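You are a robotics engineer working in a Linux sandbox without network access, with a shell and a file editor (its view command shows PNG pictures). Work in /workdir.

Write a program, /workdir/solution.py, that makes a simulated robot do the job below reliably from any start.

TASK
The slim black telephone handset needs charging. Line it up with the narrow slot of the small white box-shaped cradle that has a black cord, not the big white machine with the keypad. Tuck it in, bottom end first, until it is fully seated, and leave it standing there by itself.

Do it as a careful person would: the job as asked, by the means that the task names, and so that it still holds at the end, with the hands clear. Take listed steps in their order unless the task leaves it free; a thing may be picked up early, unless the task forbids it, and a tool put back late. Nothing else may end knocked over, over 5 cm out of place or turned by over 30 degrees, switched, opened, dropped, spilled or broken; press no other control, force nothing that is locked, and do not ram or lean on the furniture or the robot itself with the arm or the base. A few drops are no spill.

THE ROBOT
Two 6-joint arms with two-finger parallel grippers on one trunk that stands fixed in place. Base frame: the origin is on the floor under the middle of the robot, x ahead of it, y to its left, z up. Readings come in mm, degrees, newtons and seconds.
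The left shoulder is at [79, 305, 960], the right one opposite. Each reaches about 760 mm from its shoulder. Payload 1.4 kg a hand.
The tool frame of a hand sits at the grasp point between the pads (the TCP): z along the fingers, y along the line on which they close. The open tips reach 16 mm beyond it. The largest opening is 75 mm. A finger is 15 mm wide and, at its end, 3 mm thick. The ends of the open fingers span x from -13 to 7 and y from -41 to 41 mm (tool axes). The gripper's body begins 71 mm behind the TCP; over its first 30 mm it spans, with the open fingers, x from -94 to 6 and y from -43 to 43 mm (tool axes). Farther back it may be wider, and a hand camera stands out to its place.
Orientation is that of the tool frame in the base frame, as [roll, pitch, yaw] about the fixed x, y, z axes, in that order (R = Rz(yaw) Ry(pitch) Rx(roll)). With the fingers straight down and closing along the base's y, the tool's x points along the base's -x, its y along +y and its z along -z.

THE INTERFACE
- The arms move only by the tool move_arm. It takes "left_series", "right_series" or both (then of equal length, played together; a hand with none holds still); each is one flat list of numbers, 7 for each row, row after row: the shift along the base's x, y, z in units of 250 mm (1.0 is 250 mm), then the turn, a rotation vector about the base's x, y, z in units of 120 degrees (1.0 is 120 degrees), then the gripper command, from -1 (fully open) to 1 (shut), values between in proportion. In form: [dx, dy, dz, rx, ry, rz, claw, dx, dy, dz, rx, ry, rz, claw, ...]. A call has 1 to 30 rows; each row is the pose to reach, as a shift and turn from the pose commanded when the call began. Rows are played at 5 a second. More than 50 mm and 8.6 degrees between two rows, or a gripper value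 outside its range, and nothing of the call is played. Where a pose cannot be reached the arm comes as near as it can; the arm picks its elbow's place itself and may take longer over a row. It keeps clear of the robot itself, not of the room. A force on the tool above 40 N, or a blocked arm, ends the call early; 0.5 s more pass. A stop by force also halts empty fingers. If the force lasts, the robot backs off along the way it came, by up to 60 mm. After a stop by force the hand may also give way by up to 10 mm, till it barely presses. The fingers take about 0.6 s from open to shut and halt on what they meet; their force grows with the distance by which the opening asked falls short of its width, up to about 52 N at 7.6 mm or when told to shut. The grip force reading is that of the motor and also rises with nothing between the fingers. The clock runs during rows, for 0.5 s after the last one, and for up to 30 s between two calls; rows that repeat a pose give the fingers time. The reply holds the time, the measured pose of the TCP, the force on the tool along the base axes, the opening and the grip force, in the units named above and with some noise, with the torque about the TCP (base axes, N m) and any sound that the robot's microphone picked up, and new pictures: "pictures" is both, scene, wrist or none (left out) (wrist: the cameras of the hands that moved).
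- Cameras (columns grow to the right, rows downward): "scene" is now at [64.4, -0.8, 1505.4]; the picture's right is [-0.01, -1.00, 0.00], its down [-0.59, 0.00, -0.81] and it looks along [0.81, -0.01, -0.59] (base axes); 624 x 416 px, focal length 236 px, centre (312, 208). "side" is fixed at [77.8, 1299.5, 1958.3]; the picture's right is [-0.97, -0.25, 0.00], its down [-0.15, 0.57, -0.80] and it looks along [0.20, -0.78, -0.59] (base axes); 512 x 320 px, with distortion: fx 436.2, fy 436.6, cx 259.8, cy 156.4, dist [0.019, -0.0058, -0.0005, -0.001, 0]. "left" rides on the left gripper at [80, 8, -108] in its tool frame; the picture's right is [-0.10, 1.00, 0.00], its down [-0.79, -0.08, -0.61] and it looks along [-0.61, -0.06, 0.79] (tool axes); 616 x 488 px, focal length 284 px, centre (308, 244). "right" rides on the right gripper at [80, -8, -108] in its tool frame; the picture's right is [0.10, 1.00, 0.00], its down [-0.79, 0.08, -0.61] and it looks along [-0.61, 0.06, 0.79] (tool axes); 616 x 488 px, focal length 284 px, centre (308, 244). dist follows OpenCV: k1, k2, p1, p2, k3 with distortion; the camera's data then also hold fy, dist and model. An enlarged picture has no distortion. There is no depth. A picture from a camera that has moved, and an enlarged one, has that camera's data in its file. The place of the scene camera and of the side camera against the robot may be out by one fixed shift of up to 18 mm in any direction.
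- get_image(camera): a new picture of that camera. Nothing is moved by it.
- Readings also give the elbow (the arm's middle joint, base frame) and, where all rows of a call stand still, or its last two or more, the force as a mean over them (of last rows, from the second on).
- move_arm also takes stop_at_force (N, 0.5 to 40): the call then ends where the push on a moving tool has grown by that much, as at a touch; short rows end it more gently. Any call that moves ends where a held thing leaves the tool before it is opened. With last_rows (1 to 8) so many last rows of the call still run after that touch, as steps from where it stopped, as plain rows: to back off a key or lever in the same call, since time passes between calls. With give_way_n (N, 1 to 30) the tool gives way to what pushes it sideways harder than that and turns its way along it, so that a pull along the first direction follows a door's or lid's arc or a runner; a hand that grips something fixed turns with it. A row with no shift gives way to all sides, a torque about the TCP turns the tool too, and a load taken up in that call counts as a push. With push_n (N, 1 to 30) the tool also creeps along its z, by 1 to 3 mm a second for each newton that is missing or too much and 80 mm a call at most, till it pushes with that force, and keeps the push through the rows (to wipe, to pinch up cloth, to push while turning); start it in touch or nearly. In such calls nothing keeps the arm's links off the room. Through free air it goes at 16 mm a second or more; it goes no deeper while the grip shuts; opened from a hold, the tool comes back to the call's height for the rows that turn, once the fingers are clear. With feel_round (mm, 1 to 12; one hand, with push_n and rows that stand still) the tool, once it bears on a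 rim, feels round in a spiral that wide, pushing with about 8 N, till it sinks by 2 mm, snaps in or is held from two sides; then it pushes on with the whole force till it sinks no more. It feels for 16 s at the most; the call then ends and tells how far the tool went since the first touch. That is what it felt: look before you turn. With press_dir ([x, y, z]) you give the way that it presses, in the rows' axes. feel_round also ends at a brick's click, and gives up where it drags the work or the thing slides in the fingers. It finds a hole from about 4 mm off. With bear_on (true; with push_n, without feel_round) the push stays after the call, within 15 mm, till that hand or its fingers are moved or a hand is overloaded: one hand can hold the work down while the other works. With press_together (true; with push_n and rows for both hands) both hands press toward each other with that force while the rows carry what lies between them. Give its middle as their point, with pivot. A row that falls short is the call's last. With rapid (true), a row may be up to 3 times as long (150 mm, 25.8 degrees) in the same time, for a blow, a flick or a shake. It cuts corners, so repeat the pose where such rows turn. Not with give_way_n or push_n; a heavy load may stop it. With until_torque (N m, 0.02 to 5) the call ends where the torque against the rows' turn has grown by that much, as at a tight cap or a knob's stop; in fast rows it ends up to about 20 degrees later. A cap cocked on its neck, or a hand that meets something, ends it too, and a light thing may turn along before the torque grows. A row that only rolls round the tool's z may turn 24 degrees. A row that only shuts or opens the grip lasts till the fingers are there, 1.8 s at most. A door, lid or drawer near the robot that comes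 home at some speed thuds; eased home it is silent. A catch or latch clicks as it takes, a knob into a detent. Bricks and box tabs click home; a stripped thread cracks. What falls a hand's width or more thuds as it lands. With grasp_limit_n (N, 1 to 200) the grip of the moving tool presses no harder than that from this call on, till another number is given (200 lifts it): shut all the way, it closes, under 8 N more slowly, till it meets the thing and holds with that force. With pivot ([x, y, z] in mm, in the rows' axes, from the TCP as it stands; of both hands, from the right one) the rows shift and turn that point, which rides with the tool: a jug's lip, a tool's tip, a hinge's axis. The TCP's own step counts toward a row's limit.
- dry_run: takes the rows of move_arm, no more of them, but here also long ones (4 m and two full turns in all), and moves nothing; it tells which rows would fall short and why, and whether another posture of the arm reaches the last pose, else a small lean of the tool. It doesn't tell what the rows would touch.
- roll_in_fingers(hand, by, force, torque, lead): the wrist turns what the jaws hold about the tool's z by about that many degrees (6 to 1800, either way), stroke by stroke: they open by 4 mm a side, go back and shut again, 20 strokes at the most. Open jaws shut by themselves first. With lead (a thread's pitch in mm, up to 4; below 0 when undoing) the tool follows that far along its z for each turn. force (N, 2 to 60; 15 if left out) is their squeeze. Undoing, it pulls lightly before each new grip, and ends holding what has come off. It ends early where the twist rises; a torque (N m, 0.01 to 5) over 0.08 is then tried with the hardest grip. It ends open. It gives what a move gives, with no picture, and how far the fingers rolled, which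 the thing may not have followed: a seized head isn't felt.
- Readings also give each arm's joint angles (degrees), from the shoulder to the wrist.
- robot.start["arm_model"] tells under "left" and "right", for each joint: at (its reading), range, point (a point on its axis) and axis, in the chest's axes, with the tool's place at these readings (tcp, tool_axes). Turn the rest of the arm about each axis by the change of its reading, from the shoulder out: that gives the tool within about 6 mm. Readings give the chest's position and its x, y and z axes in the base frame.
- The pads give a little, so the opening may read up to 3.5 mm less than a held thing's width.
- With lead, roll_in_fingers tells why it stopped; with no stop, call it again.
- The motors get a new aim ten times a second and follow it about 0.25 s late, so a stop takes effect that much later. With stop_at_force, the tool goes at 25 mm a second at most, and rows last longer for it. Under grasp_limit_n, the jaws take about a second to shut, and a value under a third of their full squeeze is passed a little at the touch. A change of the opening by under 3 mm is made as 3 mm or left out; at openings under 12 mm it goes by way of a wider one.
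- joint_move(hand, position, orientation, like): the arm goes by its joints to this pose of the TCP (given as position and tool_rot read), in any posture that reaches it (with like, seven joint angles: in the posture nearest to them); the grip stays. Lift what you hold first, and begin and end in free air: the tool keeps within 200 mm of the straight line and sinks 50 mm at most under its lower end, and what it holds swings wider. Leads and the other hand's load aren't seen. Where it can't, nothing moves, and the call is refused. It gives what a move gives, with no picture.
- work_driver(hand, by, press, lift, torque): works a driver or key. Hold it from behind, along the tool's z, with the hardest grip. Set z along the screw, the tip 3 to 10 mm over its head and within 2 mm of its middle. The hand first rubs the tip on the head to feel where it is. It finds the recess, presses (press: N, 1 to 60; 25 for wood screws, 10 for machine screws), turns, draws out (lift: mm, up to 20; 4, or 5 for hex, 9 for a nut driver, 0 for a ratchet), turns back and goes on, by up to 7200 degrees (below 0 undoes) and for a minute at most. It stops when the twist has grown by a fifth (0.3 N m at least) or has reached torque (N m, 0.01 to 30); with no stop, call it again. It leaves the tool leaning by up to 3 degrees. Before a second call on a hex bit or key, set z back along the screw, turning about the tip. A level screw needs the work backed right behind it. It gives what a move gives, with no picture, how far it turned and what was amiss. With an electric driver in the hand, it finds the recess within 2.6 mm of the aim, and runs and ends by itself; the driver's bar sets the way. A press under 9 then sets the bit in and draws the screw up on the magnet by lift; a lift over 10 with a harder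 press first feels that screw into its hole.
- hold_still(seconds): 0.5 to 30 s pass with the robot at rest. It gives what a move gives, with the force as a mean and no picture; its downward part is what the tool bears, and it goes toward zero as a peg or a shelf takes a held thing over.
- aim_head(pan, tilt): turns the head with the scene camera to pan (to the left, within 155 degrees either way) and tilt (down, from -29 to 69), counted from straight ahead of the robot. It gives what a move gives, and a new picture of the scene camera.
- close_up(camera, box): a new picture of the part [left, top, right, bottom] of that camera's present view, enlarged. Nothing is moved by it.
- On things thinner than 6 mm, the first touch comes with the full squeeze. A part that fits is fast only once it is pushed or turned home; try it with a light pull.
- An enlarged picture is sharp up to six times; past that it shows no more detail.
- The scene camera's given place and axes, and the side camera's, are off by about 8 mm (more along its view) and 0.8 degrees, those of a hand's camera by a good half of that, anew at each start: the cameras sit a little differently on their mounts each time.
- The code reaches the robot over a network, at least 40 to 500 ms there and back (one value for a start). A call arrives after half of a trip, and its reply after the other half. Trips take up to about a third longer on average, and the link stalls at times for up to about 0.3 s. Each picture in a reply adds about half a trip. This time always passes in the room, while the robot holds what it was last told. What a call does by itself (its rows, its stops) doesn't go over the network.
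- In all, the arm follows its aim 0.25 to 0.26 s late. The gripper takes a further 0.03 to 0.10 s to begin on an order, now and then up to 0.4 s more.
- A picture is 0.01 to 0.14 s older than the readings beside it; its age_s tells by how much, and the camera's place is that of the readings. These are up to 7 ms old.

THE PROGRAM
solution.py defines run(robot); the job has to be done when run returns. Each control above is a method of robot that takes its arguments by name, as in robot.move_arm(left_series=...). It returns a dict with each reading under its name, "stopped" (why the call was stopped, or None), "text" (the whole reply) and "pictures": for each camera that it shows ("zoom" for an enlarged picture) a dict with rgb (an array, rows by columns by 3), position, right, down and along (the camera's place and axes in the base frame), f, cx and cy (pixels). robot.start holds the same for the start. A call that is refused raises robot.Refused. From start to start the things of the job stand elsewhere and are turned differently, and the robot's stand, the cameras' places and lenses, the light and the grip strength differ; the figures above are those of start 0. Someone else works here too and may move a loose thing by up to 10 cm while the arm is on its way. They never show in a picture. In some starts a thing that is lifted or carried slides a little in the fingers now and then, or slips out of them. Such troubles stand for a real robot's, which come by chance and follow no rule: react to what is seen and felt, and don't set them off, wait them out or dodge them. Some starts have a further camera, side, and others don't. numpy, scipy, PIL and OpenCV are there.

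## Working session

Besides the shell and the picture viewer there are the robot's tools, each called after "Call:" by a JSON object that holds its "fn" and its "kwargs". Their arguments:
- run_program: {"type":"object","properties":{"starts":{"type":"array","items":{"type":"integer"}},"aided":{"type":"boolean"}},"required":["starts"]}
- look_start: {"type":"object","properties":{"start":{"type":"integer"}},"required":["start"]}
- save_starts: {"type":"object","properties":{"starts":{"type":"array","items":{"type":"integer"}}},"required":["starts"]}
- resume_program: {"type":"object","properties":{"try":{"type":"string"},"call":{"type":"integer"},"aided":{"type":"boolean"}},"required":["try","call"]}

Start 0 reads:
clock: 0.0
left_position: [293.3, 376.1, 886.6]
left_tool_rot: [-179.8, 0.4, -179.9]
left_contact_force: [-0.5, 0.6, 0.2]
left_moment: [-0.02, 0.03, 0.01]
left_grip_width: 75.0
left_grasp_force: 0.2
left_joint angles: [-15.5, 7.1, 0.0, 118.7, 53.8, 89.7, -15.4]
left_elbow: [111.0, 314.1, 1222.1]
right_position: [398.7, -301.2, 886.0]
right_tool_rot: [179.9, 0.6, 180.0]
right_contact_force: [-1.2, 0.3, -0.2]
right_moment: [-0.02, 0.01, 0.03]
right_grip_width: 75.0
right_grasp_force: 0.0
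right_joint angles: [-0.2, 26.5, 0.0, 93.3, 59.6, 89.9, -0.2]
right_elbow: [198.1, -300.8, 1195.9]
chest position: [0.0, 0.1, 960.1]
chest axes: [[1.0, 0.0, 0.0], [0.0, 1.0, 0.0], [0.0, 0.0, 1.0]]
head pan, tilt: [-0.4, 36.1]
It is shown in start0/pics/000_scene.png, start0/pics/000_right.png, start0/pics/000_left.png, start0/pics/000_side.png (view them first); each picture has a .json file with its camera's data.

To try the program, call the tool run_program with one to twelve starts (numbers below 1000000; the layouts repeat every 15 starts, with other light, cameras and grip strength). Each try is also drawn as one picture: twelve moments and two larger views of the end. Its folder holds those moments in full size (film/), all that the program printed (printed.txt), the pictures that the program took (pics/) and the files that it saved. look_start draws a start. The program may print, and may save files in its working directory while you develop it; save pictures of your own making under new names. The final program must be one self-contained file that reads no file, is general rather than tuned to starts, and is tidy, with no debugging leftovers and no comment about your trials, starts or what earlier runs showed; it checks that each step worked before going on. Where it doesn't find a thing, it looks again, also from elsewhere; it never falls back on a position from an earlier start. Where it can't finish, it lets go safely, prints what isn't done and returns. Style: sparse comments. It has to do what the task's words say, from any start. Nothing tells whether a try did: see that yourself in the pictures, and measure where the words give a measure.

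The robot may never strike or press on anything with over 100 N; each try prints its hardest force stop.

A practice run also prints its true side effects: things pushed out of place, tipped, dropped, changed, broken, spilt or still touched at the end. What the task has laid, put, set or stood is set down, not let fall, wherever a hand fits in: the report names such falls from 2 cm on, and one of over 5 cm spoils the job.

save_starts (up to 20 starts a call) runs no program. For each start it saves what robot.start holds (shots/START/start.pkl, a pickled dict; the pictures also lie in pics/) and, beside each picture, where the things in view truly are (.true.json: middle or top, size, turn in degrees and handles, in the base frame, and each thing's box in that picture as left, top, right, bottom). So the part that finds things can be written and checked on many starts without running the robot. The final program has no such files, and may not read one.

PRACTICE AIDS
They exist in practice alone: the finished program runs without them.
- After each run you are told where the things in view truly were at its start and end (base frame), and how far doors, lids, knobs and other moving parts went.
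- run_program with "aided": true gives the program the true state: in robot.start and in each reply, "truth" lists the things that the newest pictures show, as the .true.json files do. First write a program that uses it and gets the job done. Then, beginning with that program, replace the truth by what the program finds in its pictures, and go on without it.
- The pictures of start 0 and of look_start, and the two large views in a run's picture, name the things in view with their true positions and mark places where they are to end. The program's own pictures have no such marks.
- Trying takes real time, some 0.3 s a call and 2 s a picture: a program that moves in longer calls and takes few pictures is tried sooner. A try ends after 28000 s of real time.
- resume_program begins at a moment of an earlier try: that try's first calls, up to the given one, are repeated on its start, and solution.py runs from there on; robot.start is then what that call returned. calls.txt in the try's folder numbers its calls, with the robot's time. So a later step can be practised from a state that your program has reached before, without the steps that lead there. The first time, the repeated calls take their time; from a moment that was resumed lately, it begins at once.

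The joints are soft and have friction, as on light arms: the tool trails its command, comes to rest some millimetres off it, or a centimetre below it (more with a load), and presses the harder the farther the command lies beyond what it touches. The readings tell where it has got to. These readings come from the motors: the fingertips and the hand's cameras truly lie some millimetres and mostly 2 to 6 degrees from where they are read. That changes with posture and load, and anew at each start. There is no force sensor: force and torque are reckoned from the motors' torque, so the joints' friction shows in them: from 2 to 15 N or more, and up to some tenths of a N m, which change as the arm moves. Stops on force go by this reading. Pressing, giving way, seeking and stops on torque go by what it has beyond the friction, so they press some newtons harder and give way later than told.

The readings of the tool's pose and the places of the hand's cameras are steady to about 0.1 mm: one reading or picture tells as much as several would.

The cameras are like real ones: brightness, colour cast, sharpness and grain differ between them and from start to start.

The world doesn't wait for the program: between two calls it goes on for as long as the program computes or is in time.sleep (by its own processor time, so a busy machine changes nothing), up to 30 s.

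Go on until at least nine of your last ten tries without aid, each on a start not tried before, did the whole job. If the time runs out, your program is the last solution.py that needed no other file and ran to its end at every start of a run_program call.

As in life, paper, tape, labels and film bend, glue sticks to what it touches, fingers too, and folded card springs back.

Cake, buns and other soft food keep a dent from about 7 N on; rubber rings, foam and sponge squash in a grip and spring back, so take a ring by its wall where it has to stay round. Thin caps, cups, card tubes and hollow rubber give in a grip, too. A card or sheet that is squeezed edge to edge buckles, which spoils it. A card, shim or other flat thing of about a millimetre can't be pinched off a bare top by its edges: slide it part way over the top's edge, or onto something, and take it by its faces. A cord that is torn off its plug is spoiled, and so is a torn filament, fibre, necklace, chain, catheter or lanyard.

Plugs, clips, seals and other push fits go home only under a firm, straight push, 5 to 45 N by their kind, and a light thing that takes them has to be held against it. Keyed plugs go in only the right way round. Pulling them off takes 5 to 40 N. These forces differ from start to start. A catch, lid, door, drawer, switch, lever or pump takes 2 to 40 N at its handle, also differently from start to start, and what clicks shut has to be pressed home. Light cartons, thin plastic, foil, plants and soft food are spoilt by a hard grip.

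```bash
cd /workdir; ls -laR . | head -60; cat start0/pics/*.json; nproc; free -g; python3 -c "import cv2, scipy, numpy; print(cv2.__version__, scipy.__version__, numpy.__version__)"; pip list 2>/dev/null
```

```text
.:
total 16
drwxr-xr-x  4 agent agent 4096 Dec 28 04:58 .
drwxr-xr-x 22 root  root  4096 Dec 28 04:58 ..
drwxr-xr-x  2 agent agent 4096 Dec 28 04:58 pics
drwxr-xr-x  3 agent agent 4096 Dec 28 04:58 start0

./pics:
total 8
drwxr-xr-x 2 agent agent 4096 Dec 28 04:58 .
drwxr-xr-x 4 agent agent 4096 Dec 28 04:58 ..

./start0:
total 12
drwxr-xr-x 3 agent agent 4096 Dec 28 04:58 .
drwxr-xr-x 4 agent agent 4096 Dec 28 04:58 ..
drwxr-xr-x 2 agent agent 4096 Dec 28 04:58 pics

./start0/pics:
total 1664
drwxr-xr-x 2 agent agent   4096 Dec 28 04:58 .
drwxr-xr-x 3 agent agent   4096 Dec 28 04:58 ..
-rw-r--r-- 1 agent agent    196 Jan  1  1970 000_left.json
-rw-r--r-- 1 agent agent 451052 Jan  1  1970 000_left.png
-rw-r--r-- 1 agent agent    194 Jan  1  1970 000_right.json
-rw-r--r-- 1 agent agent 454627 Jan  1  1970 000_right.png
-rw-r--r-- 1 agent agent    190 Jan  1  1970 000_scene.json
-rw-r--r-- 1 agent agent 484427 Jan  1  1970 000_scene.png
-rw-r--r-- 1 agent agent    275 Jan  1  1970 000_side.json
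-rw-r--r-- 1 agent agent 280484 Jan  1  1970 000_side.png
{"position": [213.0, 384.4, 994.9], "right": [0.0966, 0.9953, -0.0043], "down": [0.7822, -0.0732, 0.6187], "along": [0.6155, -0.0631, -0.7856], "f": 284.1, "cx": 308.0, "cy": 244.0, "age_s": 0.04}{"position": [318.2, -309.4, 993.6], "right": [-0.0969, 0.9953, -0.0002], "down": [0.7799, 0.076, 0.6212], "along": [0.6183, 0.06, -0.7837], "f": 284.1, "cx": 308.0, "cy": 244.0, "age_s": 0.048}{"position": [64.4, -0.8, 1505.4], "right": [-0.0072, -1.0, 0.0], "down": [-0.589, 0.0042, -0.8081], "along": [0.8081, -0.0058, -0.589], "f": 236.4, "cx": 312.0, "cy": 208.0, "age_s": 0.018}{"position": [77.8, 1299.5, 1958.3], "right": [-0.9672, -0.2541, 0.0], "down": [-0.1508, 0.5739, -0.8049], "along": [0.2045, -0.7785, -0.5934], "f": 436.2, "cx": 259.8, "cy": 156.4, "fy": 436.6, "dist": [0.019, -0.0058, -0.0005, -0.001, 0], "model": "radial", "age_s": 0.033}2
               total        used        free      shared  buff/cache   available
Mem:               3           0           3           0           0           3
Swap:              0           0           0
4.12.0 1.16.1 2.3.5
```

View /workdir/start0/pics/000_scene.png

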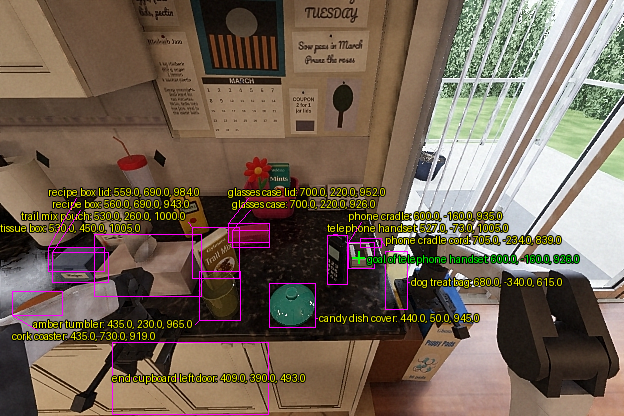

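View /workdir/start0/pics/000_right.png

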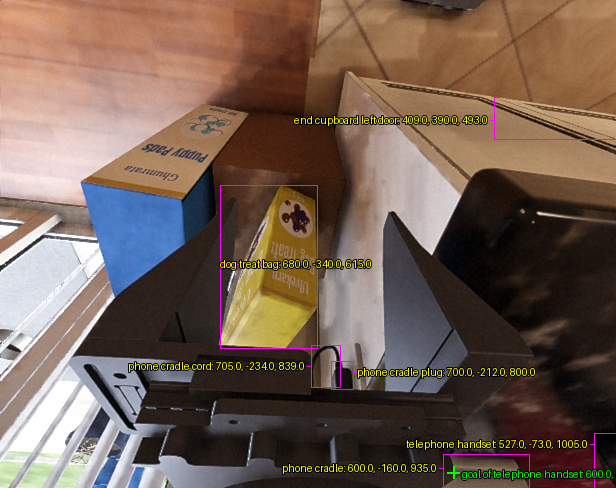

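View /workdir/start0/pics/000_left.png

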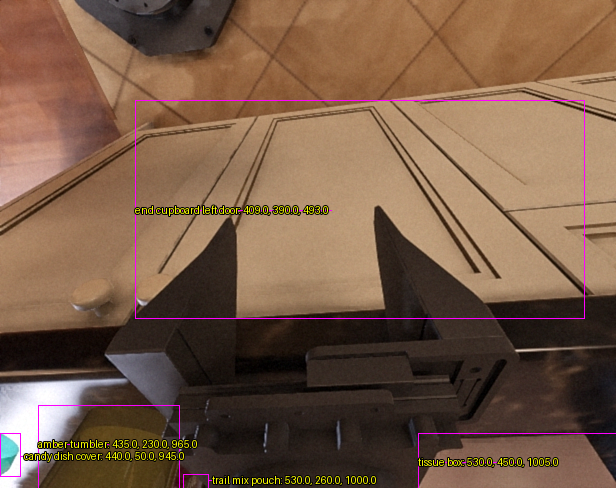

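View /workdir/start0/pics/000_side.png

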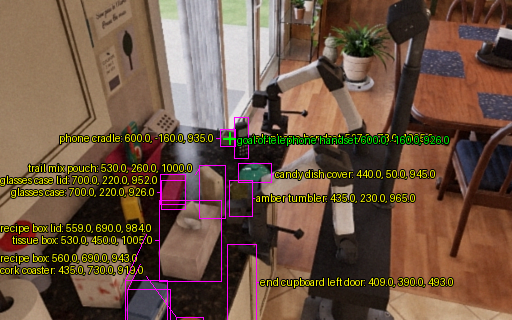

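Call:
{"fn": "save_starts", "kwargs": {"starts": [0,1,2,3,4,5,6,7,8,9,10,11,12,13,14,15,16,17,18,19]}}

```text
shots/0: start.pkl, pics/000_scene.true.json, pics/000_right.true.json, pics/000_left.true.json, pics/000_side.true.json
shots/1: start.pkl, pics/000_scene.true.json, pics/000_right.true.json, pics/000_left.true.json, pics/000_side.true.json
shots/2: start.pkl, pics/000_scene.true.json, pics/000_right.true.json, pics/000_left.true.json, pics/000_side.true.json
shots/3: start.pkl, pics/000_scene.true.json, pics/000_right.true.json, pics/000_left.true.json, pics/000_side.true.json
shots/4: start.pkl, pics/000_scene.true.json, pics/000_right.true.json, pics/000_left.true.json, pics/000_side.true.json
shots/5: start.pkl, pics/000_scene.true.json, pics/000_right.true.json, pics/000_left.true.json, pics/000_side.true.json
shots/6: start.pkl, pics/000_scene.true.json, pics/000_right.true.json, pics/000_left.true.json, pics/000_side.true.json
shots/7: start.pkl, pics/000_scene.true.json, pics/000_right.true.json, pics/000_left.true.json, pics/000_side.true.json
shots/8: start.pkl, pics/000_scene.true.json, pics/000_right.true.json, pics/000_left.true.json, pics/000_side.true.json
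shots/9: start.pkl, pics/000_scene.true.json, pics/000_right.true.json, pics/000_left.true.json, pics/000_side.true.json
shots/10: start.pkl, pics/000_scene.true.json, pics/000_right.true.json, pics/000_left.true.json, pics/000_side.true.json
shots/11: start.pkl, pics/000_scene.true.json, pics/000_right.true.json, pics/000_left.true.json, pics/000_side.true.json
shots/12: start.pkl, pics/000_scene.true.json, pics/000_right.true.json, pics/000_left.true.json, pics/000_side.true.json
shots/13: start.pkl, pics/000_scene.true.json, pics/000_right.true.json, pics/000_left.true.json, pics/000_side.true.json
shots/14: start.pkl, pics/000_scene.true.json, pics/000_right.true.json, pics/000_left.true.json, pics/000_side.true.json
shots/15: start.pkl, pics/000_scene.true.json, pics/000_right.true.json, pics/000_left.true.json, pics/000_side.true.json
shots/16: start.pkl, pics/000_scene.true.json, pics/000_right.true.json, pics/000_left.true.json, pics/000_side.true.json
shots/17: start.pkl, pics/000_scene.true.json, pics/000_right.true.json, pics/000_left.true.json, pics/000_side.true.json
shots/18: start.pkl, pics/000_scene.true.json, pics/000_right.true.json, pics/000_left.true.json, pics/000_side.true.json
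shots/19: start.pkl, pics/000_scene.true.json, pics/000_right.true.json, pics/000_left.true.json, pics/000_side.true.json
```

```bash
cd /workdir; ls shots/0 shots/0/pics; cat shots/0/pics/000_scene.true.json; echo; python3 -c "
import pickle
d=pickle.load(open('shots/0/start.pkl','rb'))
for k,v in d.items():
    if k=='pictures':
        for c,p in v.items(): print(c,{a:(b if a!='rgb' else b.shape) for a,b in p.items()})
    else: print(k,repr(v))
"
```

```text
shots/0:
pics
start.pkl

shots/0/pics:
000_left.json
000_left.png
000_left.true.json
000_right.json
000_right.png
000_right.true.json
000_scene.json
000_scene.png
000_scene.true.json
000_side.json
000_side.png
000_side.true.json
{"time_s": 0.0, "things": [{"name": "telephone handset", "centre": [527.0, -73.0, 1005.0], "size": [50.0, 28.0, 180.0], "yaw": -137.0, "tilt": 0, "foot_top_z": [915.0, 1095.0], "box": [327, 235, 347, 284]}, {"name": "phone cradle slot", "top": [600.0, -160.0, 926.0], "size": [38.0, 58.0], "yaw": 90.0}, {"name": "amber tumbler", "centre": [435.0, 230.0, 965.0], "size": [84.0, 84.0, 100.0], "yaw": -2.0, "tilt": 0, "foot_top_z": [915.0, 1015.0], "box": [199, 271, 240, 320]}, {"name": "phone cradle", "centre": [600.0, -160.0, 935.0], "size": [80.0, 68.0, 40.0], "yaw": 0.0, "tilt": 0, "foot_top_z": [915.0, 955.0], "box": [348, 242, 374, 268]}, {"name": "tissue box", "centre": [530.0, 450.0, 1005.0], "size": [220.0, 115.0, 179.0], "yaw": -88.0, "tilt": 0, "foot_top_z": [915.0, 1094.0], "box": [94, 234, 201, 296]}, {"name": "trail mix pouch", "centre": [530.0, 260.0, 1000.0], "size": [100.0, 35.0, 170.0], "yaw": -35.0, "tilt": 0, "foot_top_z": [915.0, 1085.0], "box": [192, 227, 239, 278]}, {"name": "phone cradle cord", "centre": [705.0, -234.0, 839.0], "corners": [[654.0, -160.0, 924.0], [640.0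, -160.0, 921.0], [716.0, -261.0, 849.0], [744.0, -257.0, 775.0]], "top_z": 925.0, "box": [360, 238, 381, 247]}, {"name": "phone cradle plug", "centre": [700.0, -212.0, 800.0], "size": [36.0, 40.0, 43.0], "yaw": 0.0, "tilt": 90, "foot_top_z": [780.0, 820.0]}, {"name": "candy dish cover", "centre": [440.0, 50.0, 945.0], "size": [124.0, 124.0, 60.0], "yaw": -2.0, "tilt": 0, "foot_top_z": [915.0, 975.0], "box": [269, 283, 315, 327]}, {"name": "cork coaster", "centre": [435.0, 730.0, 919.0], "size": [110.0, 110.0, 8.0], "yaw": 9.0, "tilt": 0, "foot_top_z": [915.0, 923.0], "box": [12, 291, 62, 315]}, {"name": "dog treat bag", "centre": [680.0, -340.0, 615.0], "size": [210.0, 90.0, 290.0], "yaw": -20.0, "tilt": 0, "foot_top_z": [470.0, 760.0], "box": [385, 251, 407, 309]}, {"name": "end cupboard left door", "centre": [409.0, 390.0, 493.0], "handles": [[378.0, 230.0, 828.0]], "moves": "turns", "axis": [0.0, 0.0, -1.0], "pivot": [402.0, 574.0, 110.0], "now": 0.0, "shut_open": [0.0, 100.0], "box": [112, 342, 268, 414]}, {"name": "recipe box", "centre": [560.0, 690.0, 943.0], "size": [100.0, 70.0, 56.0], "yaw": -90.0, "tilt": 0, "foot_top_z": [915.0, 971.0], "box": [52, 252, 108, 282]}, {"name": "recipe box lid", "centre": [559.0, 690.0, 984.0], "handles": [[522.0, 690.0, 975.0]], "moves": "turns", "axis": [0.0, 1.0, 0.0], "pivot": [595.0, 690.0, 971.0], "now": -0.0, "shut_open": [0.0, 105.0], "box": [48, 247, 104, 271]}, {"name": "glasses case", "centre": [700.0, 220.0, 926.0], "size": [140.0, 56.0, 22.0], "yaw": -80.0, "tilt": 0, "foot_top_z": [915.0, 937.0], "box": [232, 230, 269, 247]}, {"name": "glasses case lid", "centre": [700.0, 220.0, 952.0], "handles": [[669.0, 215.0, 940.0]], "moves": "turns", "axis": [-0.17, 0.98, 0.0], "pivot": [728.0, 225.0, 936.0], "now": -0.0, "shut_open":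 [0.0, 105.0], "box": [228, 223, 269, 242]}]}
stopped None
text 'clock: 0.0\nleft_position: [293.3, 376.1, 886.6]\nleft_tool_rot: [-179.8, 0.4, -179.9]\nleft_contact_force: [-0.5, 0.6, 0.2]\nleft_moment: [-0.02, 0.03, 0.01]\nleft_grip_width: 75.0\nleft_grasp_force: 0.2\nleft_joint angles: [-15.5, 7.1, 0.0, 118.7, 53.8, 89.7, -15.4]\nleft_elbow: [111.0, 314.1, 1222.1]\nright_position: [398.7, -301.2, 886.0]\nright_tool_rot: [179.9, 0.6, 180.0]\nright_contact_force: [-1.2, 0.3, -0.2]\nright_moment: [-0.02, 0.01, 0.03]\nright_grip_width: 75.0\nright_grasp_force: 0.0\nright_joint angles: [-0.2, 26.5, 0.0, 93.3, 59.6, 89.9, -0.2]\nright_elbow: [198.1, -300.8, 1195.9]\nchest position: [0.0, 0.1, 960.1]\nchest axes: [[1.0, 0.0, 0.0], [0.0, 1.0, 0.0], [0.0, 0.0, 1.0]]\nhead pan, tilt: [-0.4, 36.1]'
clock 0.0
left_position [293.3, 376.1, 886.6]
left_tool_rot [-179.8, 0.4, -179.9]
left_contact_force [-0.5, 0.6, 0.2]
left_moment [-0.02, 0.03, 0.01]
left_grip_width 75.0
left_grasp_force 0.2
left_joint angles [-15.5, 7.1, 0.0, 118.7, 53.8, 89.7, -15.4]
left_elbow [111.0, 314.1, 1222.1]
right_position [398.7, -301.2, 886.0]
right_tool_rot [179.9, 0.6, 180.0]
right_contact_force [-1.2, 0.3, -0.2]
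right_moment [-0.02, 0.01, 0.03]
right_grip_width 75.0
right_grasp_force 0.0
right_joint angles [-0.2, 26.5, 0.0, 93.3, 59.6, 89.9, -0.2]
right_elbow [198.1, -300.8, 1195.9]
chest position [0.0, 0.1, 960.1]
chest axes [[1.0, 0.0, 0.0], [0.0, 1.0, 0.0], [0.0, 0.0, 1.0]]
head pan, tilt [-0.4, 36.1]
scene {'position': array([ 6.4400e+01, -8.0000e-01,  1.5054e+03]), 'right': array([-0.0072, -1.    ,  0.    ]), 'down': array([-0.589 ,  0.0042, -0.8081]), 'along': array([ 0.8081, -0.0058, -0.589 ]), 'f': 236.4, 'cx': 312.0, 'cy': 208.0, 'age_s': 0.018, 'rgb': (416, 624, 3)}
right {'position': array([ 318.2, -309.4,  993.6]), 'right': array([-9.690e-02,  9.953e-01, -2.000e-04]), 'down': array([0.7799, 0.076 , 0.6212]), 'along': array([ 0.6183,  0.06  , -0.7837]), 'f': 284.1, 'cx': 308.0, 'cy': 244.0, 'age_s': 0.048, 'rgb': (488, 616, 3)}
left {'position': array([213. , 384.4, 994.9]), 'right': array([ 0.0966,  0.9953, -0.0043]), 'down': array([ 0.7822, -0.0732,  0.6187]), 'along': array([ 0.6155, -0.0631, -0.7856]), 'f': 284.1, 'cx': 308.0, 'cy': 244.0, 'age_s': 0.04, 'rgb': (488, 616, 3)}
side {'position': array([  77.8, 1299.5, 1958.3]), 'right': array([-0.9672, -0.2541,  0.    ]), 'down': array([-0.1508,  0.5739, -0.8049]), 'along': array([ 0.2045, -0.7785, -0.5934]), 'f': 436.2, 'cx': 259.8, 'cy': 156.4, 'fy': 436.6, 'dist': array([ 0.019 , -0.0058, -0.0005, -0.001 ,  0.    ]), 'model': 'radial', 'age_s': 0.033, 'rgb': (320, 512, 3)}
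arm_model {'left': {'at': [-15.5, 7.08, 0.0, 118.74, 53.84, 89.68, -15.44], 'range': [[-148.0, 173.0], [-88.0, 118.0], [0.0, 0.0], [2.0, 175.0], [-88.0, 88.0], [2.0, 178.0], [-118.0, 118.0]], 'point': [[60.0, 300.0, -40.9], [79.3, 305.3, 0.0], [79.3, 305.3, 0.0], [110.6, 314.0, 262.0], [335.9, 376.5, 167.3], [374.4, 387.2, 93.5], [336.6, 376.5, 58.0]], 'axis': [[0.0, 0.0, -1.0], [-0.2672, 0.9636, 0.0], [0.0, 0.0, 0.0], [-0.2672, 0.9636, 0.0], [-0.2672, 0.9636, 0.0], [0.9636, 0.2672, 0.006], [-0.0073, 0.0037, 1.0]], 'slides': [False, False, False, False, False, False, False], 'tcp': [293.5, 376.0, -73.3], 'tool_axes': [[-1.0, -0.001, -0.0072], [-0.001, 1.0, -0.0037], [0.0073, -0.0037, -1.0]]}, 'right': {'at': [-0.23, 26.51, 0.0, 93.25, 59.64, 89.86, -0.22], 'range': [[-148.0, 173.0], [-88.0, 118.0], [0.0, 0.0], [2.0, 175.0], [-88.0, 88.0], [2.0, 178.0], [-118.0, 118.0]], 'point': [[60.0, -300.0, -40.9], [80.0, -300.1, 0.0], [80.0, -300.1, 0.0], [197.8, -300.5, 236.2], [440.3, -301.5, 166.7], [480.6, -301.7, 93.2], [441.4, -301.5, 57.4]], 'axis': [[0.0, 0.0, 1.0], [0.0041, 1.0, 0.0], [0.0, 0.0, 0.0], [0.0041, 1.0, 0.0], [0.0041, 1.0, 0.0], [-0.9999, 0.0041, -0.0105], [0.0105, 0.0023, -0.9999]], 'slides': [False, False, False, False, False, False, False], 'tcp': [398.8, -301.2, -74.0], 'tool_axes': [[-0.9999, 0.0003, -0.0105], [0.0003, 1.0, 0.0023], [0.0105, 0.0023, -0.9999]]}}
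```

```bash
cd /workdir; cat > summ.py <<'E'
import json,pickle,glob,sys
for s in map(int,sys.argv[1:]):
    d=pickle.load(open(f'shots/{s}/start.pkl','rb'))
    T={}
    for f in glob.glob(f'shots/{s}/pics/*.true.json'):
        for t in json.load(open(f))['things']: T[t['name']]=t
    h=T.get('telephone handset',{});c=T.get('phone cradle',{});sl=T.get('phone cradle slot',{})
    print(s,'H',h.get('centre'),h.get('size'),h.get('yaw'),h.get('tilt'),'C',c.get('centre'),c.get('size'),c.get('yaw'),'S',sl.get('top'),sl.get('size'),sl.get('yaw'))
    print('    R',d['right_position'],'L',d['left_position'],'head',d['head pan, tilt'],d['pictures']['scene']['position'],d['pictures']['scene']['f'],d['pictures']['scene']['rgb'].shape,d['pictures']['right']['f'],list(d['pictures']), d['chest position'])
    print('    ',[(n,t['centre'],t.get('size')) for n,t in T.items() if 'centre' in t and 'phone' not in n and t['centre'][1]<300 and t['centre'][2]>900])
E
python3 summ.py $(seq 0 19)
python3 -c "
from PIL import Image
for k in range(2):
    W=Image.new('RGB',(624*3,416*3))
    for i in range(9):
        s=k*9+i
        W.paste(Image.open(f'shots/{s}/pics/000_scene.png').resize((624,416)),(624*(i%3),416*(i//3)))
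    W.save(f'/tmp/m{k}.png')
"
```

```text
0 H [527.0, -73.0, 1005.0] [50.0, 28.0, 180.0] -137.0 0 C [600.0, -160.0, 935.0] [80.0, 68.0, 40.0] 0.0 S [600.0, -160.0, 926.0] [38.0, 58.0] 90.0
    R [398.7, -301.2, 886.0] L [293.3, 376.1, 886.6] head [-0.4, 36.1] [ 6.4400e+01 -8.0000e-01  1.5054e+03] 236.4 (416, 624, 3) 284.1 ['scene', 'right', 'left', 'side'] [0.0, 0.1, 960.1]
     [('amber tumbler', [435.0, 230.0, 965.0], [84.0, 84.0, 100.0]), ('trail mix pouch', [530.0, 260.0, 1000.0], [100.0, 35.0, 170.0]), ('candy dish cover', [440.0, 50.0, 945.0], [124.0, 124.0, 60.0]), ('glasses case', [700.0, 220.0, 926.0], [140.0, 56.0, 22.0]), ('glasses case lid', [700.0, 220.0, 952.0], None)]
1 H [582.0, -81.0, 1005.0] [50.0, 28.0, 180.0] -49.0 0 C [559.0, -149.0, 935.0] [80.0, 68.0, 40.0] -45.0 S [559.0, -149.0, 926.0] [38.0, 58.0] 45.0
    R [397.5, -299.5, 884.4] L [397.8, 302.6, 885.4] head [-16.1, 50.4] [  45.   -26.3 1479.7] 252.0 (416, 624, 3) 284.1 ['scene', 'right', 'left', 'side'] [-0.1, -0.0, 959.9]
     [('candy dish cover', [594.0, 113.0, 945.0], [124.0, 124.0, 60.0]), ('amber tumbler', [718.0, 244.0, 965.0], [84.0, 84.0, 100.0]), ('blind vane', [414.0, -735.0, 982.0], None), ('answering machine', [817.0, -336.0, 957.0], [240.0, 100.0, 85.0]), ('trail mix pouch', [806.0, 198.0, 1000.0], [100.0, 35.0, 170.0])]
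2 H [621.0, 118.0, 1005.0] [50.0, 28.0, 180.0] -22.0 0 C [550.0, -60.0, 935.0] [80.0, 68.0, 40.0] 0.0 S [550.0, -60.0, 926.0] [38.0, 58.0] 90.0
    R [398.0, -301.0, 884.6] L [237.7, 464.2, 1034.4] head [4.0, 48.7] [  50.7    6.7 1482.4] 321.1 (416, 624, 3) 284.1 ['scene', 'right', 'left', 'side'] [-0.0, 0.1, 960.2]
     [('candy dish cover', [390.0, 150.0, 945.0], [124.0, 124.0, 60.0])]
3 H [635.0, -12.0, 1005.0] [50.0, 28.0, 180.0] -104.0 0 C [550.0, -210.0, 935.0] [80.0, 68.0, 40.0] 0.0 S [550.0, -210.0, 926.0] [38.0, 58.0] 90.0
    R [378.7, -408.9, 885.2] L [236.6, 462.7, 1034.5] head [-15.0, 39.7] [  57.5  -27.7 1498.7] 308.0 (416, 624, 3) 284.1 ['scene', 'right', 'left', 'side'] [-0.0, 0.1, 960.0]
     [('amber tumbler', [385.0, 180.0, 965.0], [84.0, 84.0, 100.0]), ('trail mix pouch', [480.0, 210.0, 1000.0], [100.0, 35.0, 170.0]), ('candy dish cover', [390.0, 0.0, 945.0], [124.0, 124.0, 60.0])]
4 H [558.0, -18.0, 1005.0] [50.0, 28.0, 180.0] -141.0 0 C [550.0, -160.0, 935.0] [80.0, 68.0, 40.0] 0.0 S [550.0, -160.0, 926.0] [38.0, 58.0] 90.0
    R [398.7, -299.8, 885.9] L [237.1, 462.7, 1034.8] head [-23.9, 50.9] [  40.   -38.1 1478.8] 308.1 (416, 624, 3) 284.1 ['scene', 'right', 'left', 'side'] [0.1, 0.1, 960.0]
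     [('amber tumbler', [385.0, 230.0, 965.0], [84.0, 84.0, 100.0]), ('trail mix pouch', [480.0, 260.0, 1000.0], [100.0, 35.0, 170.0]), ('candy dish cover', [390.0, 50.0, 945.0], [124.0, 124.0, 60.0])]
5 H [698.0, -158.0, 1005.0] [50.0, 28.0, 180.0] 179.0 0 C [600.0, -210.0, 935.0] [80.0, 68.0, 40.0] 0.0 S [600.0, -210.0, 926.0] [38.0, 58.0] 90.0
    R [309.4, -299.1, 886.1] L [306.5, 298.1, 885.7] head [-3.3, 35.9] [  64.5   -6.3 1505.8] 305.3 (416, 624, 3) 284.1 ['scene', 'right', 'left', 'side'] [0.0, -0.1, 960.1]
     [('amber tumbler', [435.0, 180.0, 965.0], [84.0, 84.0, 100.0]), ('trail mix pouch', [530.0, 210.0, 1000.0], [100.0, 35.0, 170.0]), ('candy dish cover', [440.0, 0.0, 945.0], [124.0, 124.0, 60.0]), ('glasses case', [700.0, 170.0, 926.0], [140.0, 56.0, 22.0]), ('glasses case lid', [700.0, 170.0, 952.0], None)]
6 H [547.0, -15.0, 1005.0] [50.0, 28.0, 180.0] 40.0 0 C [550.0, -160.0, 935.0] [80.0, 68.0, 40.0] 0.0 S [550.0, -160.0, 926.0] [38.0, 58.0] 90.0
    R [399.4, -302.8, 886.1] L [236.9, 463.3, 1034.7] head [-9.7, 36.9] [  62.2  -18.4 1503.9] 284.8 (416, 624, 3) 284.1 ['scene', 'right', 'left', 'side'] [-0.1, -0.1, 959.9]
     [('amber tumbler', [385.0, 230.0, 965.0], [84.0, 84.0, 100.0]), ('trail mix pouch', [480.0, 260.0, 1000.0], [100.0, 35.0, 170.0]), ('candy dish cover', [390.0, 50.0, 945.0], [124.0, 124.0, 60.0])]
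7 H [534.0, 158.0, 1005.0] [50.0, 28.0, 180.0] 81.0 0 C [550.0, -110.0, 935.0] [80.0, 68.0, 40.0] 0.0 S [550.0, -110.0, 926.0] [38.0, 58.0] 90.0
    R [397.9, -302.7, 884.5] L [236.6, 463.3, 1035.0] head [9.9, 37.1] [  61.9   18.9 1503.4] 252.1 (416, 624, 3) 284.1 ['scene', 'right', 'left', 'side'] [-0.0, -0.1, 960.1]
     [('amber tumbler', [385.0, 280.0, 965.0], [84.0, 84.0, 100.0]), ('candy dish cover', [390.0, 100.0, 945.0], [124.0, 124.0, 60.0])]
8 H [616.0, 120.0, 1005.0] [50.0, 28.0, 180.0] -13.0 0 C [550.0, -60.0, 935.0] [80.0, 68.0, 40.0] 0.0 S [550.0, -60.0, 926.0] [38.0, 58.0] 90.0
    R [397.8, -299.9, 884.3] L [236.3, 462.7, 1034.6] head [4.1, 42.3] [  58.2    7.6 1493.7] 297.2 (416, 624, 3) 284.1 ['scene', 'right', 'left', 'side'] [0.0, -0.1, 959.9]
     [('candy dish cover', [390.0, 150.0, 945.0], [124.0, 124.0, 60.0])]
9 H [549.0, -25.0, 1005.0] [50.0, 28.0, 180.0] 1.0 0 C [550.0, -110.0, 935.0] [80.0, 68.0, 40.0] 0.0 S [550.0, -110.0, 926.0] [38.0, 58.0] 90.0
    R [398.7, -303.4, 884.5] L [236.9, 462.8, 1034.1] head [6.4, 55.6] [  41.     9.8 1471.4] 258.6 (416, 624, 3) 284.1 ['scene', 'right', 'left', 'side'] [0.1, 0.1, 959.9]
     [('amber tumbler', [385.0, 280.0, 965.0], [84.0, 84.0, 100.0]), ('candy dish cover', [390.0, 100.0, 945.0], [124.0, 124.0, 60.0])]
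10 H [621.0, 70.0, 1005.0] [50.0, 28.0, 180.0] 52.0 0 C [600.0, -210.0, 935.0] [80.0, 68.0, 40.0] 0.0 S [600.0, -210.0, 926.0] [38.0, 58.0] 90.0
    R [306.4, -301.6, 884.3] L [307.2, 298.6, 886.5] head [-9.5, 37.9] [  61.4  -17.9 1502. ] 295.6 (416, 624, 3) 284.1 ['scene', 'right', 'left', 'side'] [0.0, -0.1, 960.0]
     [('amber tumbler', [435.0, 180.0, 965.0], [84.0, 84.0, 100.0]), ('trail mix pouch', [530.0, 210.0, 1000.0], [100.0, 35.0, 170.0]), ('candy dish cover', [440.0, 0.0, 945.0], [124.0, 124.0, 60.0]), ('glasses case', [700.0, 170.0, 926.0], [140.0, 56.0, 22.0]), ('glasses case lid', [700.0, 170.0, 952.0], None)]
11 H [593.0, 154.0, 1005.0] [50.0, 28.0, 180.0] 135.0 0 C [550.0, -110.0, 935.0] [80.0, 68.0, 40.0] 0.0 S [550.0, -110.0, 926.0] [38.0, 58.0] 90.0
    R [396.4, -300.9, 884.7] L [236.2, 462.8, 1034.5] head [-2.8, 52.2] [  46.3   -4.5 1476.7] 278.7 (416, 624, 3) 284.1 ['scene', 'right', 'left', 'side'] [0.1, -0.1, 960.2]
     [('amber tumbler', [385.0, 280.0, 965.0], [84.0, 84.0, 100.0]), ('candy dish cover', [390.0, 100.0, 945.0], [124.0, 124.0, 60.0])]
12 H [437.0, -73.0, 1005.0] [50.0, 28.0, 180.0] 78.0 0 C [550.0, -110.0, 935.0] [80.0, 68.0, 40.0] 0.0 S [550.0, -110.0, 926.0] [38.0, 58.0] 90.0
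    R [397.5, -299.7, 884.4] L [236.4, 462.5, 1034.4] head [-18.0, 49.9] [  44.7  -29.5 1480.4] 271.8 (416, 624, 3) 284.1 ['scene', 'right', 'left', 'side'] [-0.0, -0.2, 959.8]
     [('amber tumbler', [385.0, 280.0, 965.0], [84.0, 84.0, 100.0]), ('candy dish cover', [390.0, 100.0, 945.0], [124.0, 124.0, 60.0])]
13 H [582.0, 76.0, 1005.0] [50.0, 28.0, 180.0] -137.0 0 C [550.0, -160.0, 935.0] [80.0, 68.0, 40.0] 0.0 S [550.0, -160.0, 926.0] [38.0, 58.0] 90.0
    R [397.0, -302.5, 885.5] L [235.8, 463.2, 1034.0] head [-18.0, 37.4] [  57.9  -33.8 1502.9] 233.9 (416, 624, 3) 284.1 ['scene', 'right', 'left', 'side'] [0.1, 0.0, 960.1]
     [('amber tumbler', [385.0, 230.0, 965.0], [84.0, 84.0, 100.0]), ('trail mix pouch', [480.0, 260.0, 1000.0], [100.0, 35.0, 170.0]), ('candy dish cover', [390.0, 50.0, 945.0], [124.0, 124.0, 60.0])]
14 H [589.0, 85.0, 1005.0] [50.0, 28.0, 180.0] 33.0 0 C [550.0, -160.0, 935.0] [80.0, 68.0, 40.0] 0.0 S [550.0, -160.0, 926.0] [38.0, 58.0] 90.0
    R [394.7, -302.7, 885.4] L [237.3, 462.8, 1034.9] head [-14.7, 49.0] [  47.5  -24.6 1482.1] 302.0 (416, 624, 3) 284.1 ['scene', 'right', 'left', 'side'] [-0.1, -0.1, 960.1]
     [('amber tumbler', [385.0, 230.0, 965.0], [84.0, 84.0, 100.0]), ('trail mix pouch', [480.0, 260.0, 1000.0], [100.0, 35.0, 170.0]), ('candy dish cover', [390.0, 50.0, 945.0], [124.0, 124.0, 60.0])]
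15 H [527.0, -73.0, 1005.0] [50.0, 28.0, 180.0] -137.0 0 C [600.0, -160.0, 935.0] [80.0, 68.0, 40.0] 0.0 S [600.0, -160.0, 926.0] [38.0, 58.0] 90.0
    R [399.1, -300.2, 886.0] L [292.8, 378.2, 887.0] head [-22.4, 36.1] [  56.1  -42.1 1505.3] 274.9 (416, 624, 3) 284.1 ['scene', 'right', 'left', 'side'] [0.1, 0.1, 960.1]
     [('amber tumbler', [435.0, 230.0, 965.0], [84.0, 84.0, 100.0]), ('trail mix pouch', [530.0, 260.0, 1000.0], [100.0, 35.0, 170.0]), ('candy dish cover', [440.0, 50.0, 945.0], [124.0, 124.0, 60.0]), ('glasses case', [700.0, 220.0, 926.0], [140.0, 56.0, 22.0]), ('glasses case lid', [700.0, 220.0, 952.0], None)]
16 H [582.0, -81.0, 1005.0] [50.0, 28.0, 180.0] -49.0 0 C [559.0, -149.0, 935.0] [80.0, 68.0, 40.0] -45.0 S [559.0, -149.0, 926.0] [38.0, 58.0] 45.0
    R [397.3, -301.1, 884.9] L [397.5, 299.6, 886.0] head [-27.0, 55.2] [  32.6  -40.  1472. ] 268.4 (416, 624, 3) 284.1 ['scene', 'right', 'left', 'side'] [0.1, 0.0, 959.8]
     [('candy dish cover', [594.0, 113.0, 945.0], [124.0, 124.0, 60.0]), ('amber tumbler', [718.0, 244.0, 965.0], [84.0, 84.0, 100.0]), ('blind vane', [414.0, -735.0, 982.0], None), ('answering machine', [817.0, -336.0, 957.0], [240.0, 100.0, 85.0]), ('trail mix pouch', [806.0, 198.0, 1000.0], [100.0, 35.0, 170.0])]
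17 H [621.0, 118.0, 1005.0] [50.0, 28.0, 180.0] -22.0 0 C [550.0, -60.0, 935.0] [80.0, 68.0, 40.0] 0.0 S [550.0, -60.0, 926.0] [38.0, 58.0] 90.0
    R [398.4, -299.6, 885.4] L [237.7, 463.6, 1034.7] head [0.6, 37.8] [6.3000e+01 1.2000e+00 1.5023e+03] 313.2 (416, 624, 3) 284.1 ['scene', 'right', 'left', 'side'] [0.1, -0.1, 960.3]
     [('candy dish cover', [390.0, 150.0, 945.0], [124.0, 124.0, 60.0])]
18 H [635.0, -12.0, 1005.0] [50.0, 28.0, 180.0] -104.0 0 C [550.0, -210.0, 935.0] [80.0, 68.0, 40.0] 0.0 S [550.0, -210.0, 926.0] [38.0, 58.0] 90.0
    R [378.9, -408.9, 885.0] L [236.8, 462.6, 1034.4] head [3.6, 51.3] [  47.4    5.8 1478.2] 305.6 (416, 624, 3) 284.1 ['scene', 'right', 'left', 'side'] [0.0, -0.0, 960.0]
     [('amber tumbler', [385.0, 180.0, 965.0], [84.0, 84.0, 100.0]), ('trail mix pouch', [480.0, 210.0, 1000.0], [100.0, 35.0, 170.0]), ('candy dish cover', [390.0, 0.0, 945.0], [124.0, 124.0, 60.0])]
19 H [558.0, -18.0, 1005.0] [50.0, 28.0, 180.0] -141.0 0 C [550.0, -160.0, 935.0] [80.0, 68.0, 40.0] 0.0 S [550.0, -160.0, 926.0] [38.0, 58.0] 90.0
    R [398.8, -299.8, 885.9] L [236.7, 462.8, 1034.8] head [-19.5, 51.6] [  41.8  -31.1 1477.6] 288.9 (416, 624, 3) 284.1 ['scene', 'right', 'left', 'side'] [0.2, 0.0, 960.0]
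     [('amber tumbler', [385.0, 230.0, 965.0], [84.0, 84.0, 100.0]), ('trail mix pouch', [480.0, 260.0, 1000.0], [100.0, 35.0, 170.0]), ('candy dish cover', [390.0, 50.0, 945.0], [124.0, 124.0, 60.0])]
```

View /tmp/m0.png

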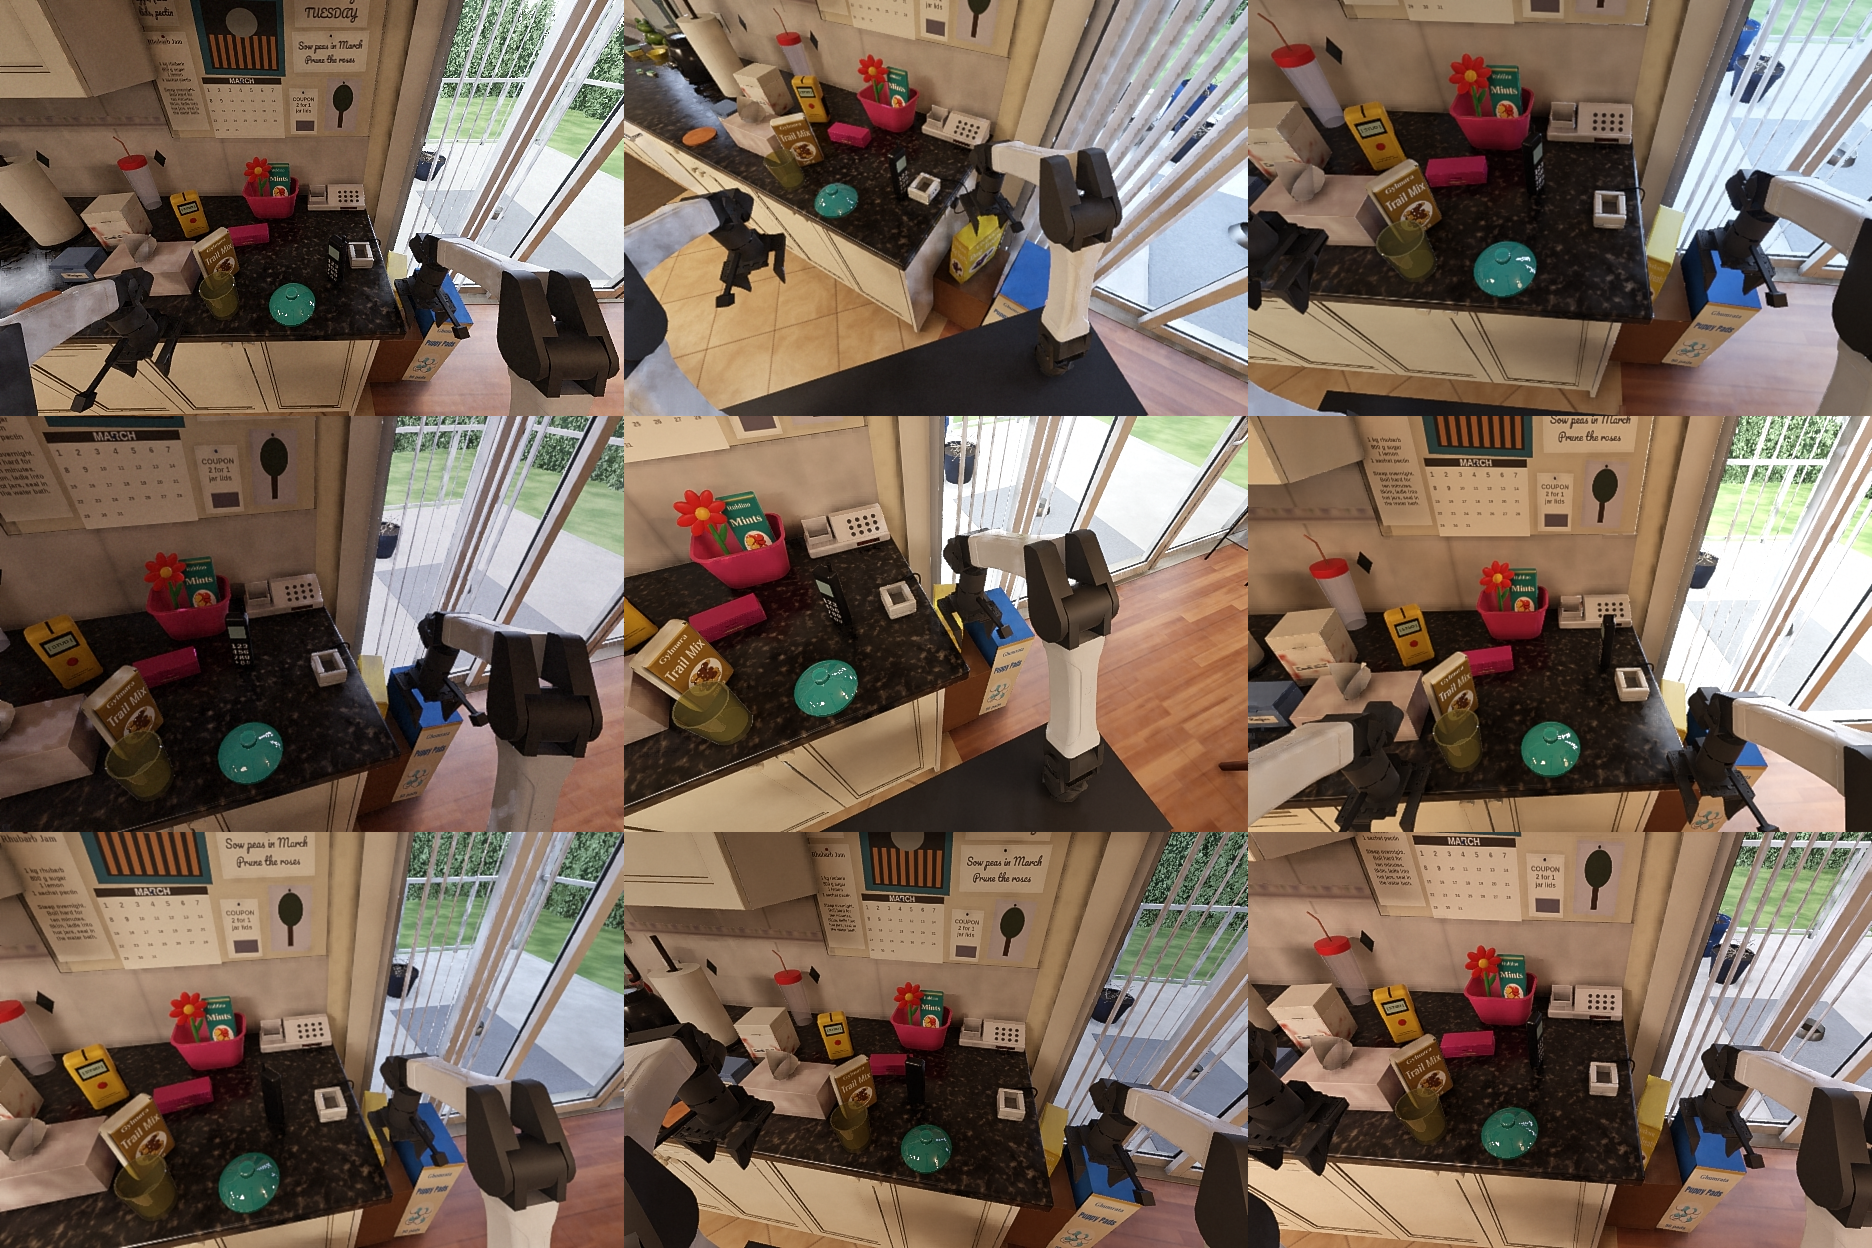

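```bash
cd /workdir; cat > solution.py <<'E'
import numpy as np, pickle, time
def proj(c,p):
    d=np.array(p,float)-c['position']; z=d@c['along']
    return np.array([c['cx']+c['f']*(d@c['right'])/z, c['cy']+c['f']*(d@c['down'])/z])
def run(robot):
    T={t['name']:t for t in robot.start['truth']} if isinstance(robot.start['truth'],list) else None
    print(type(robot.start['truth']), str(robot.start['truth'])[:300])
    print([a for a in dir(robot) if not a.startswith('_')])
    r=robot.aim_head(pan=-10,tilt=48)
    print(r['text'])
    c=r['pictures']['scene']
    out=[]
    for n,w in (('telephone handset',52),('phone cradle',52),('phone cradle',25),('telephone handset',130)):
        u,v=proj(c,T[n]['centre'])
        r=robot.close_up(camera='scene',box=[int(u-w),int(v-w),int(u+w),int(v+w)])
        z=r['pictures']['zoom']
        print(r['text'][:400],{k:(x if k!='rgb' else x.shape) for k,x in z.items()})
E
```

```text
(no output)
```

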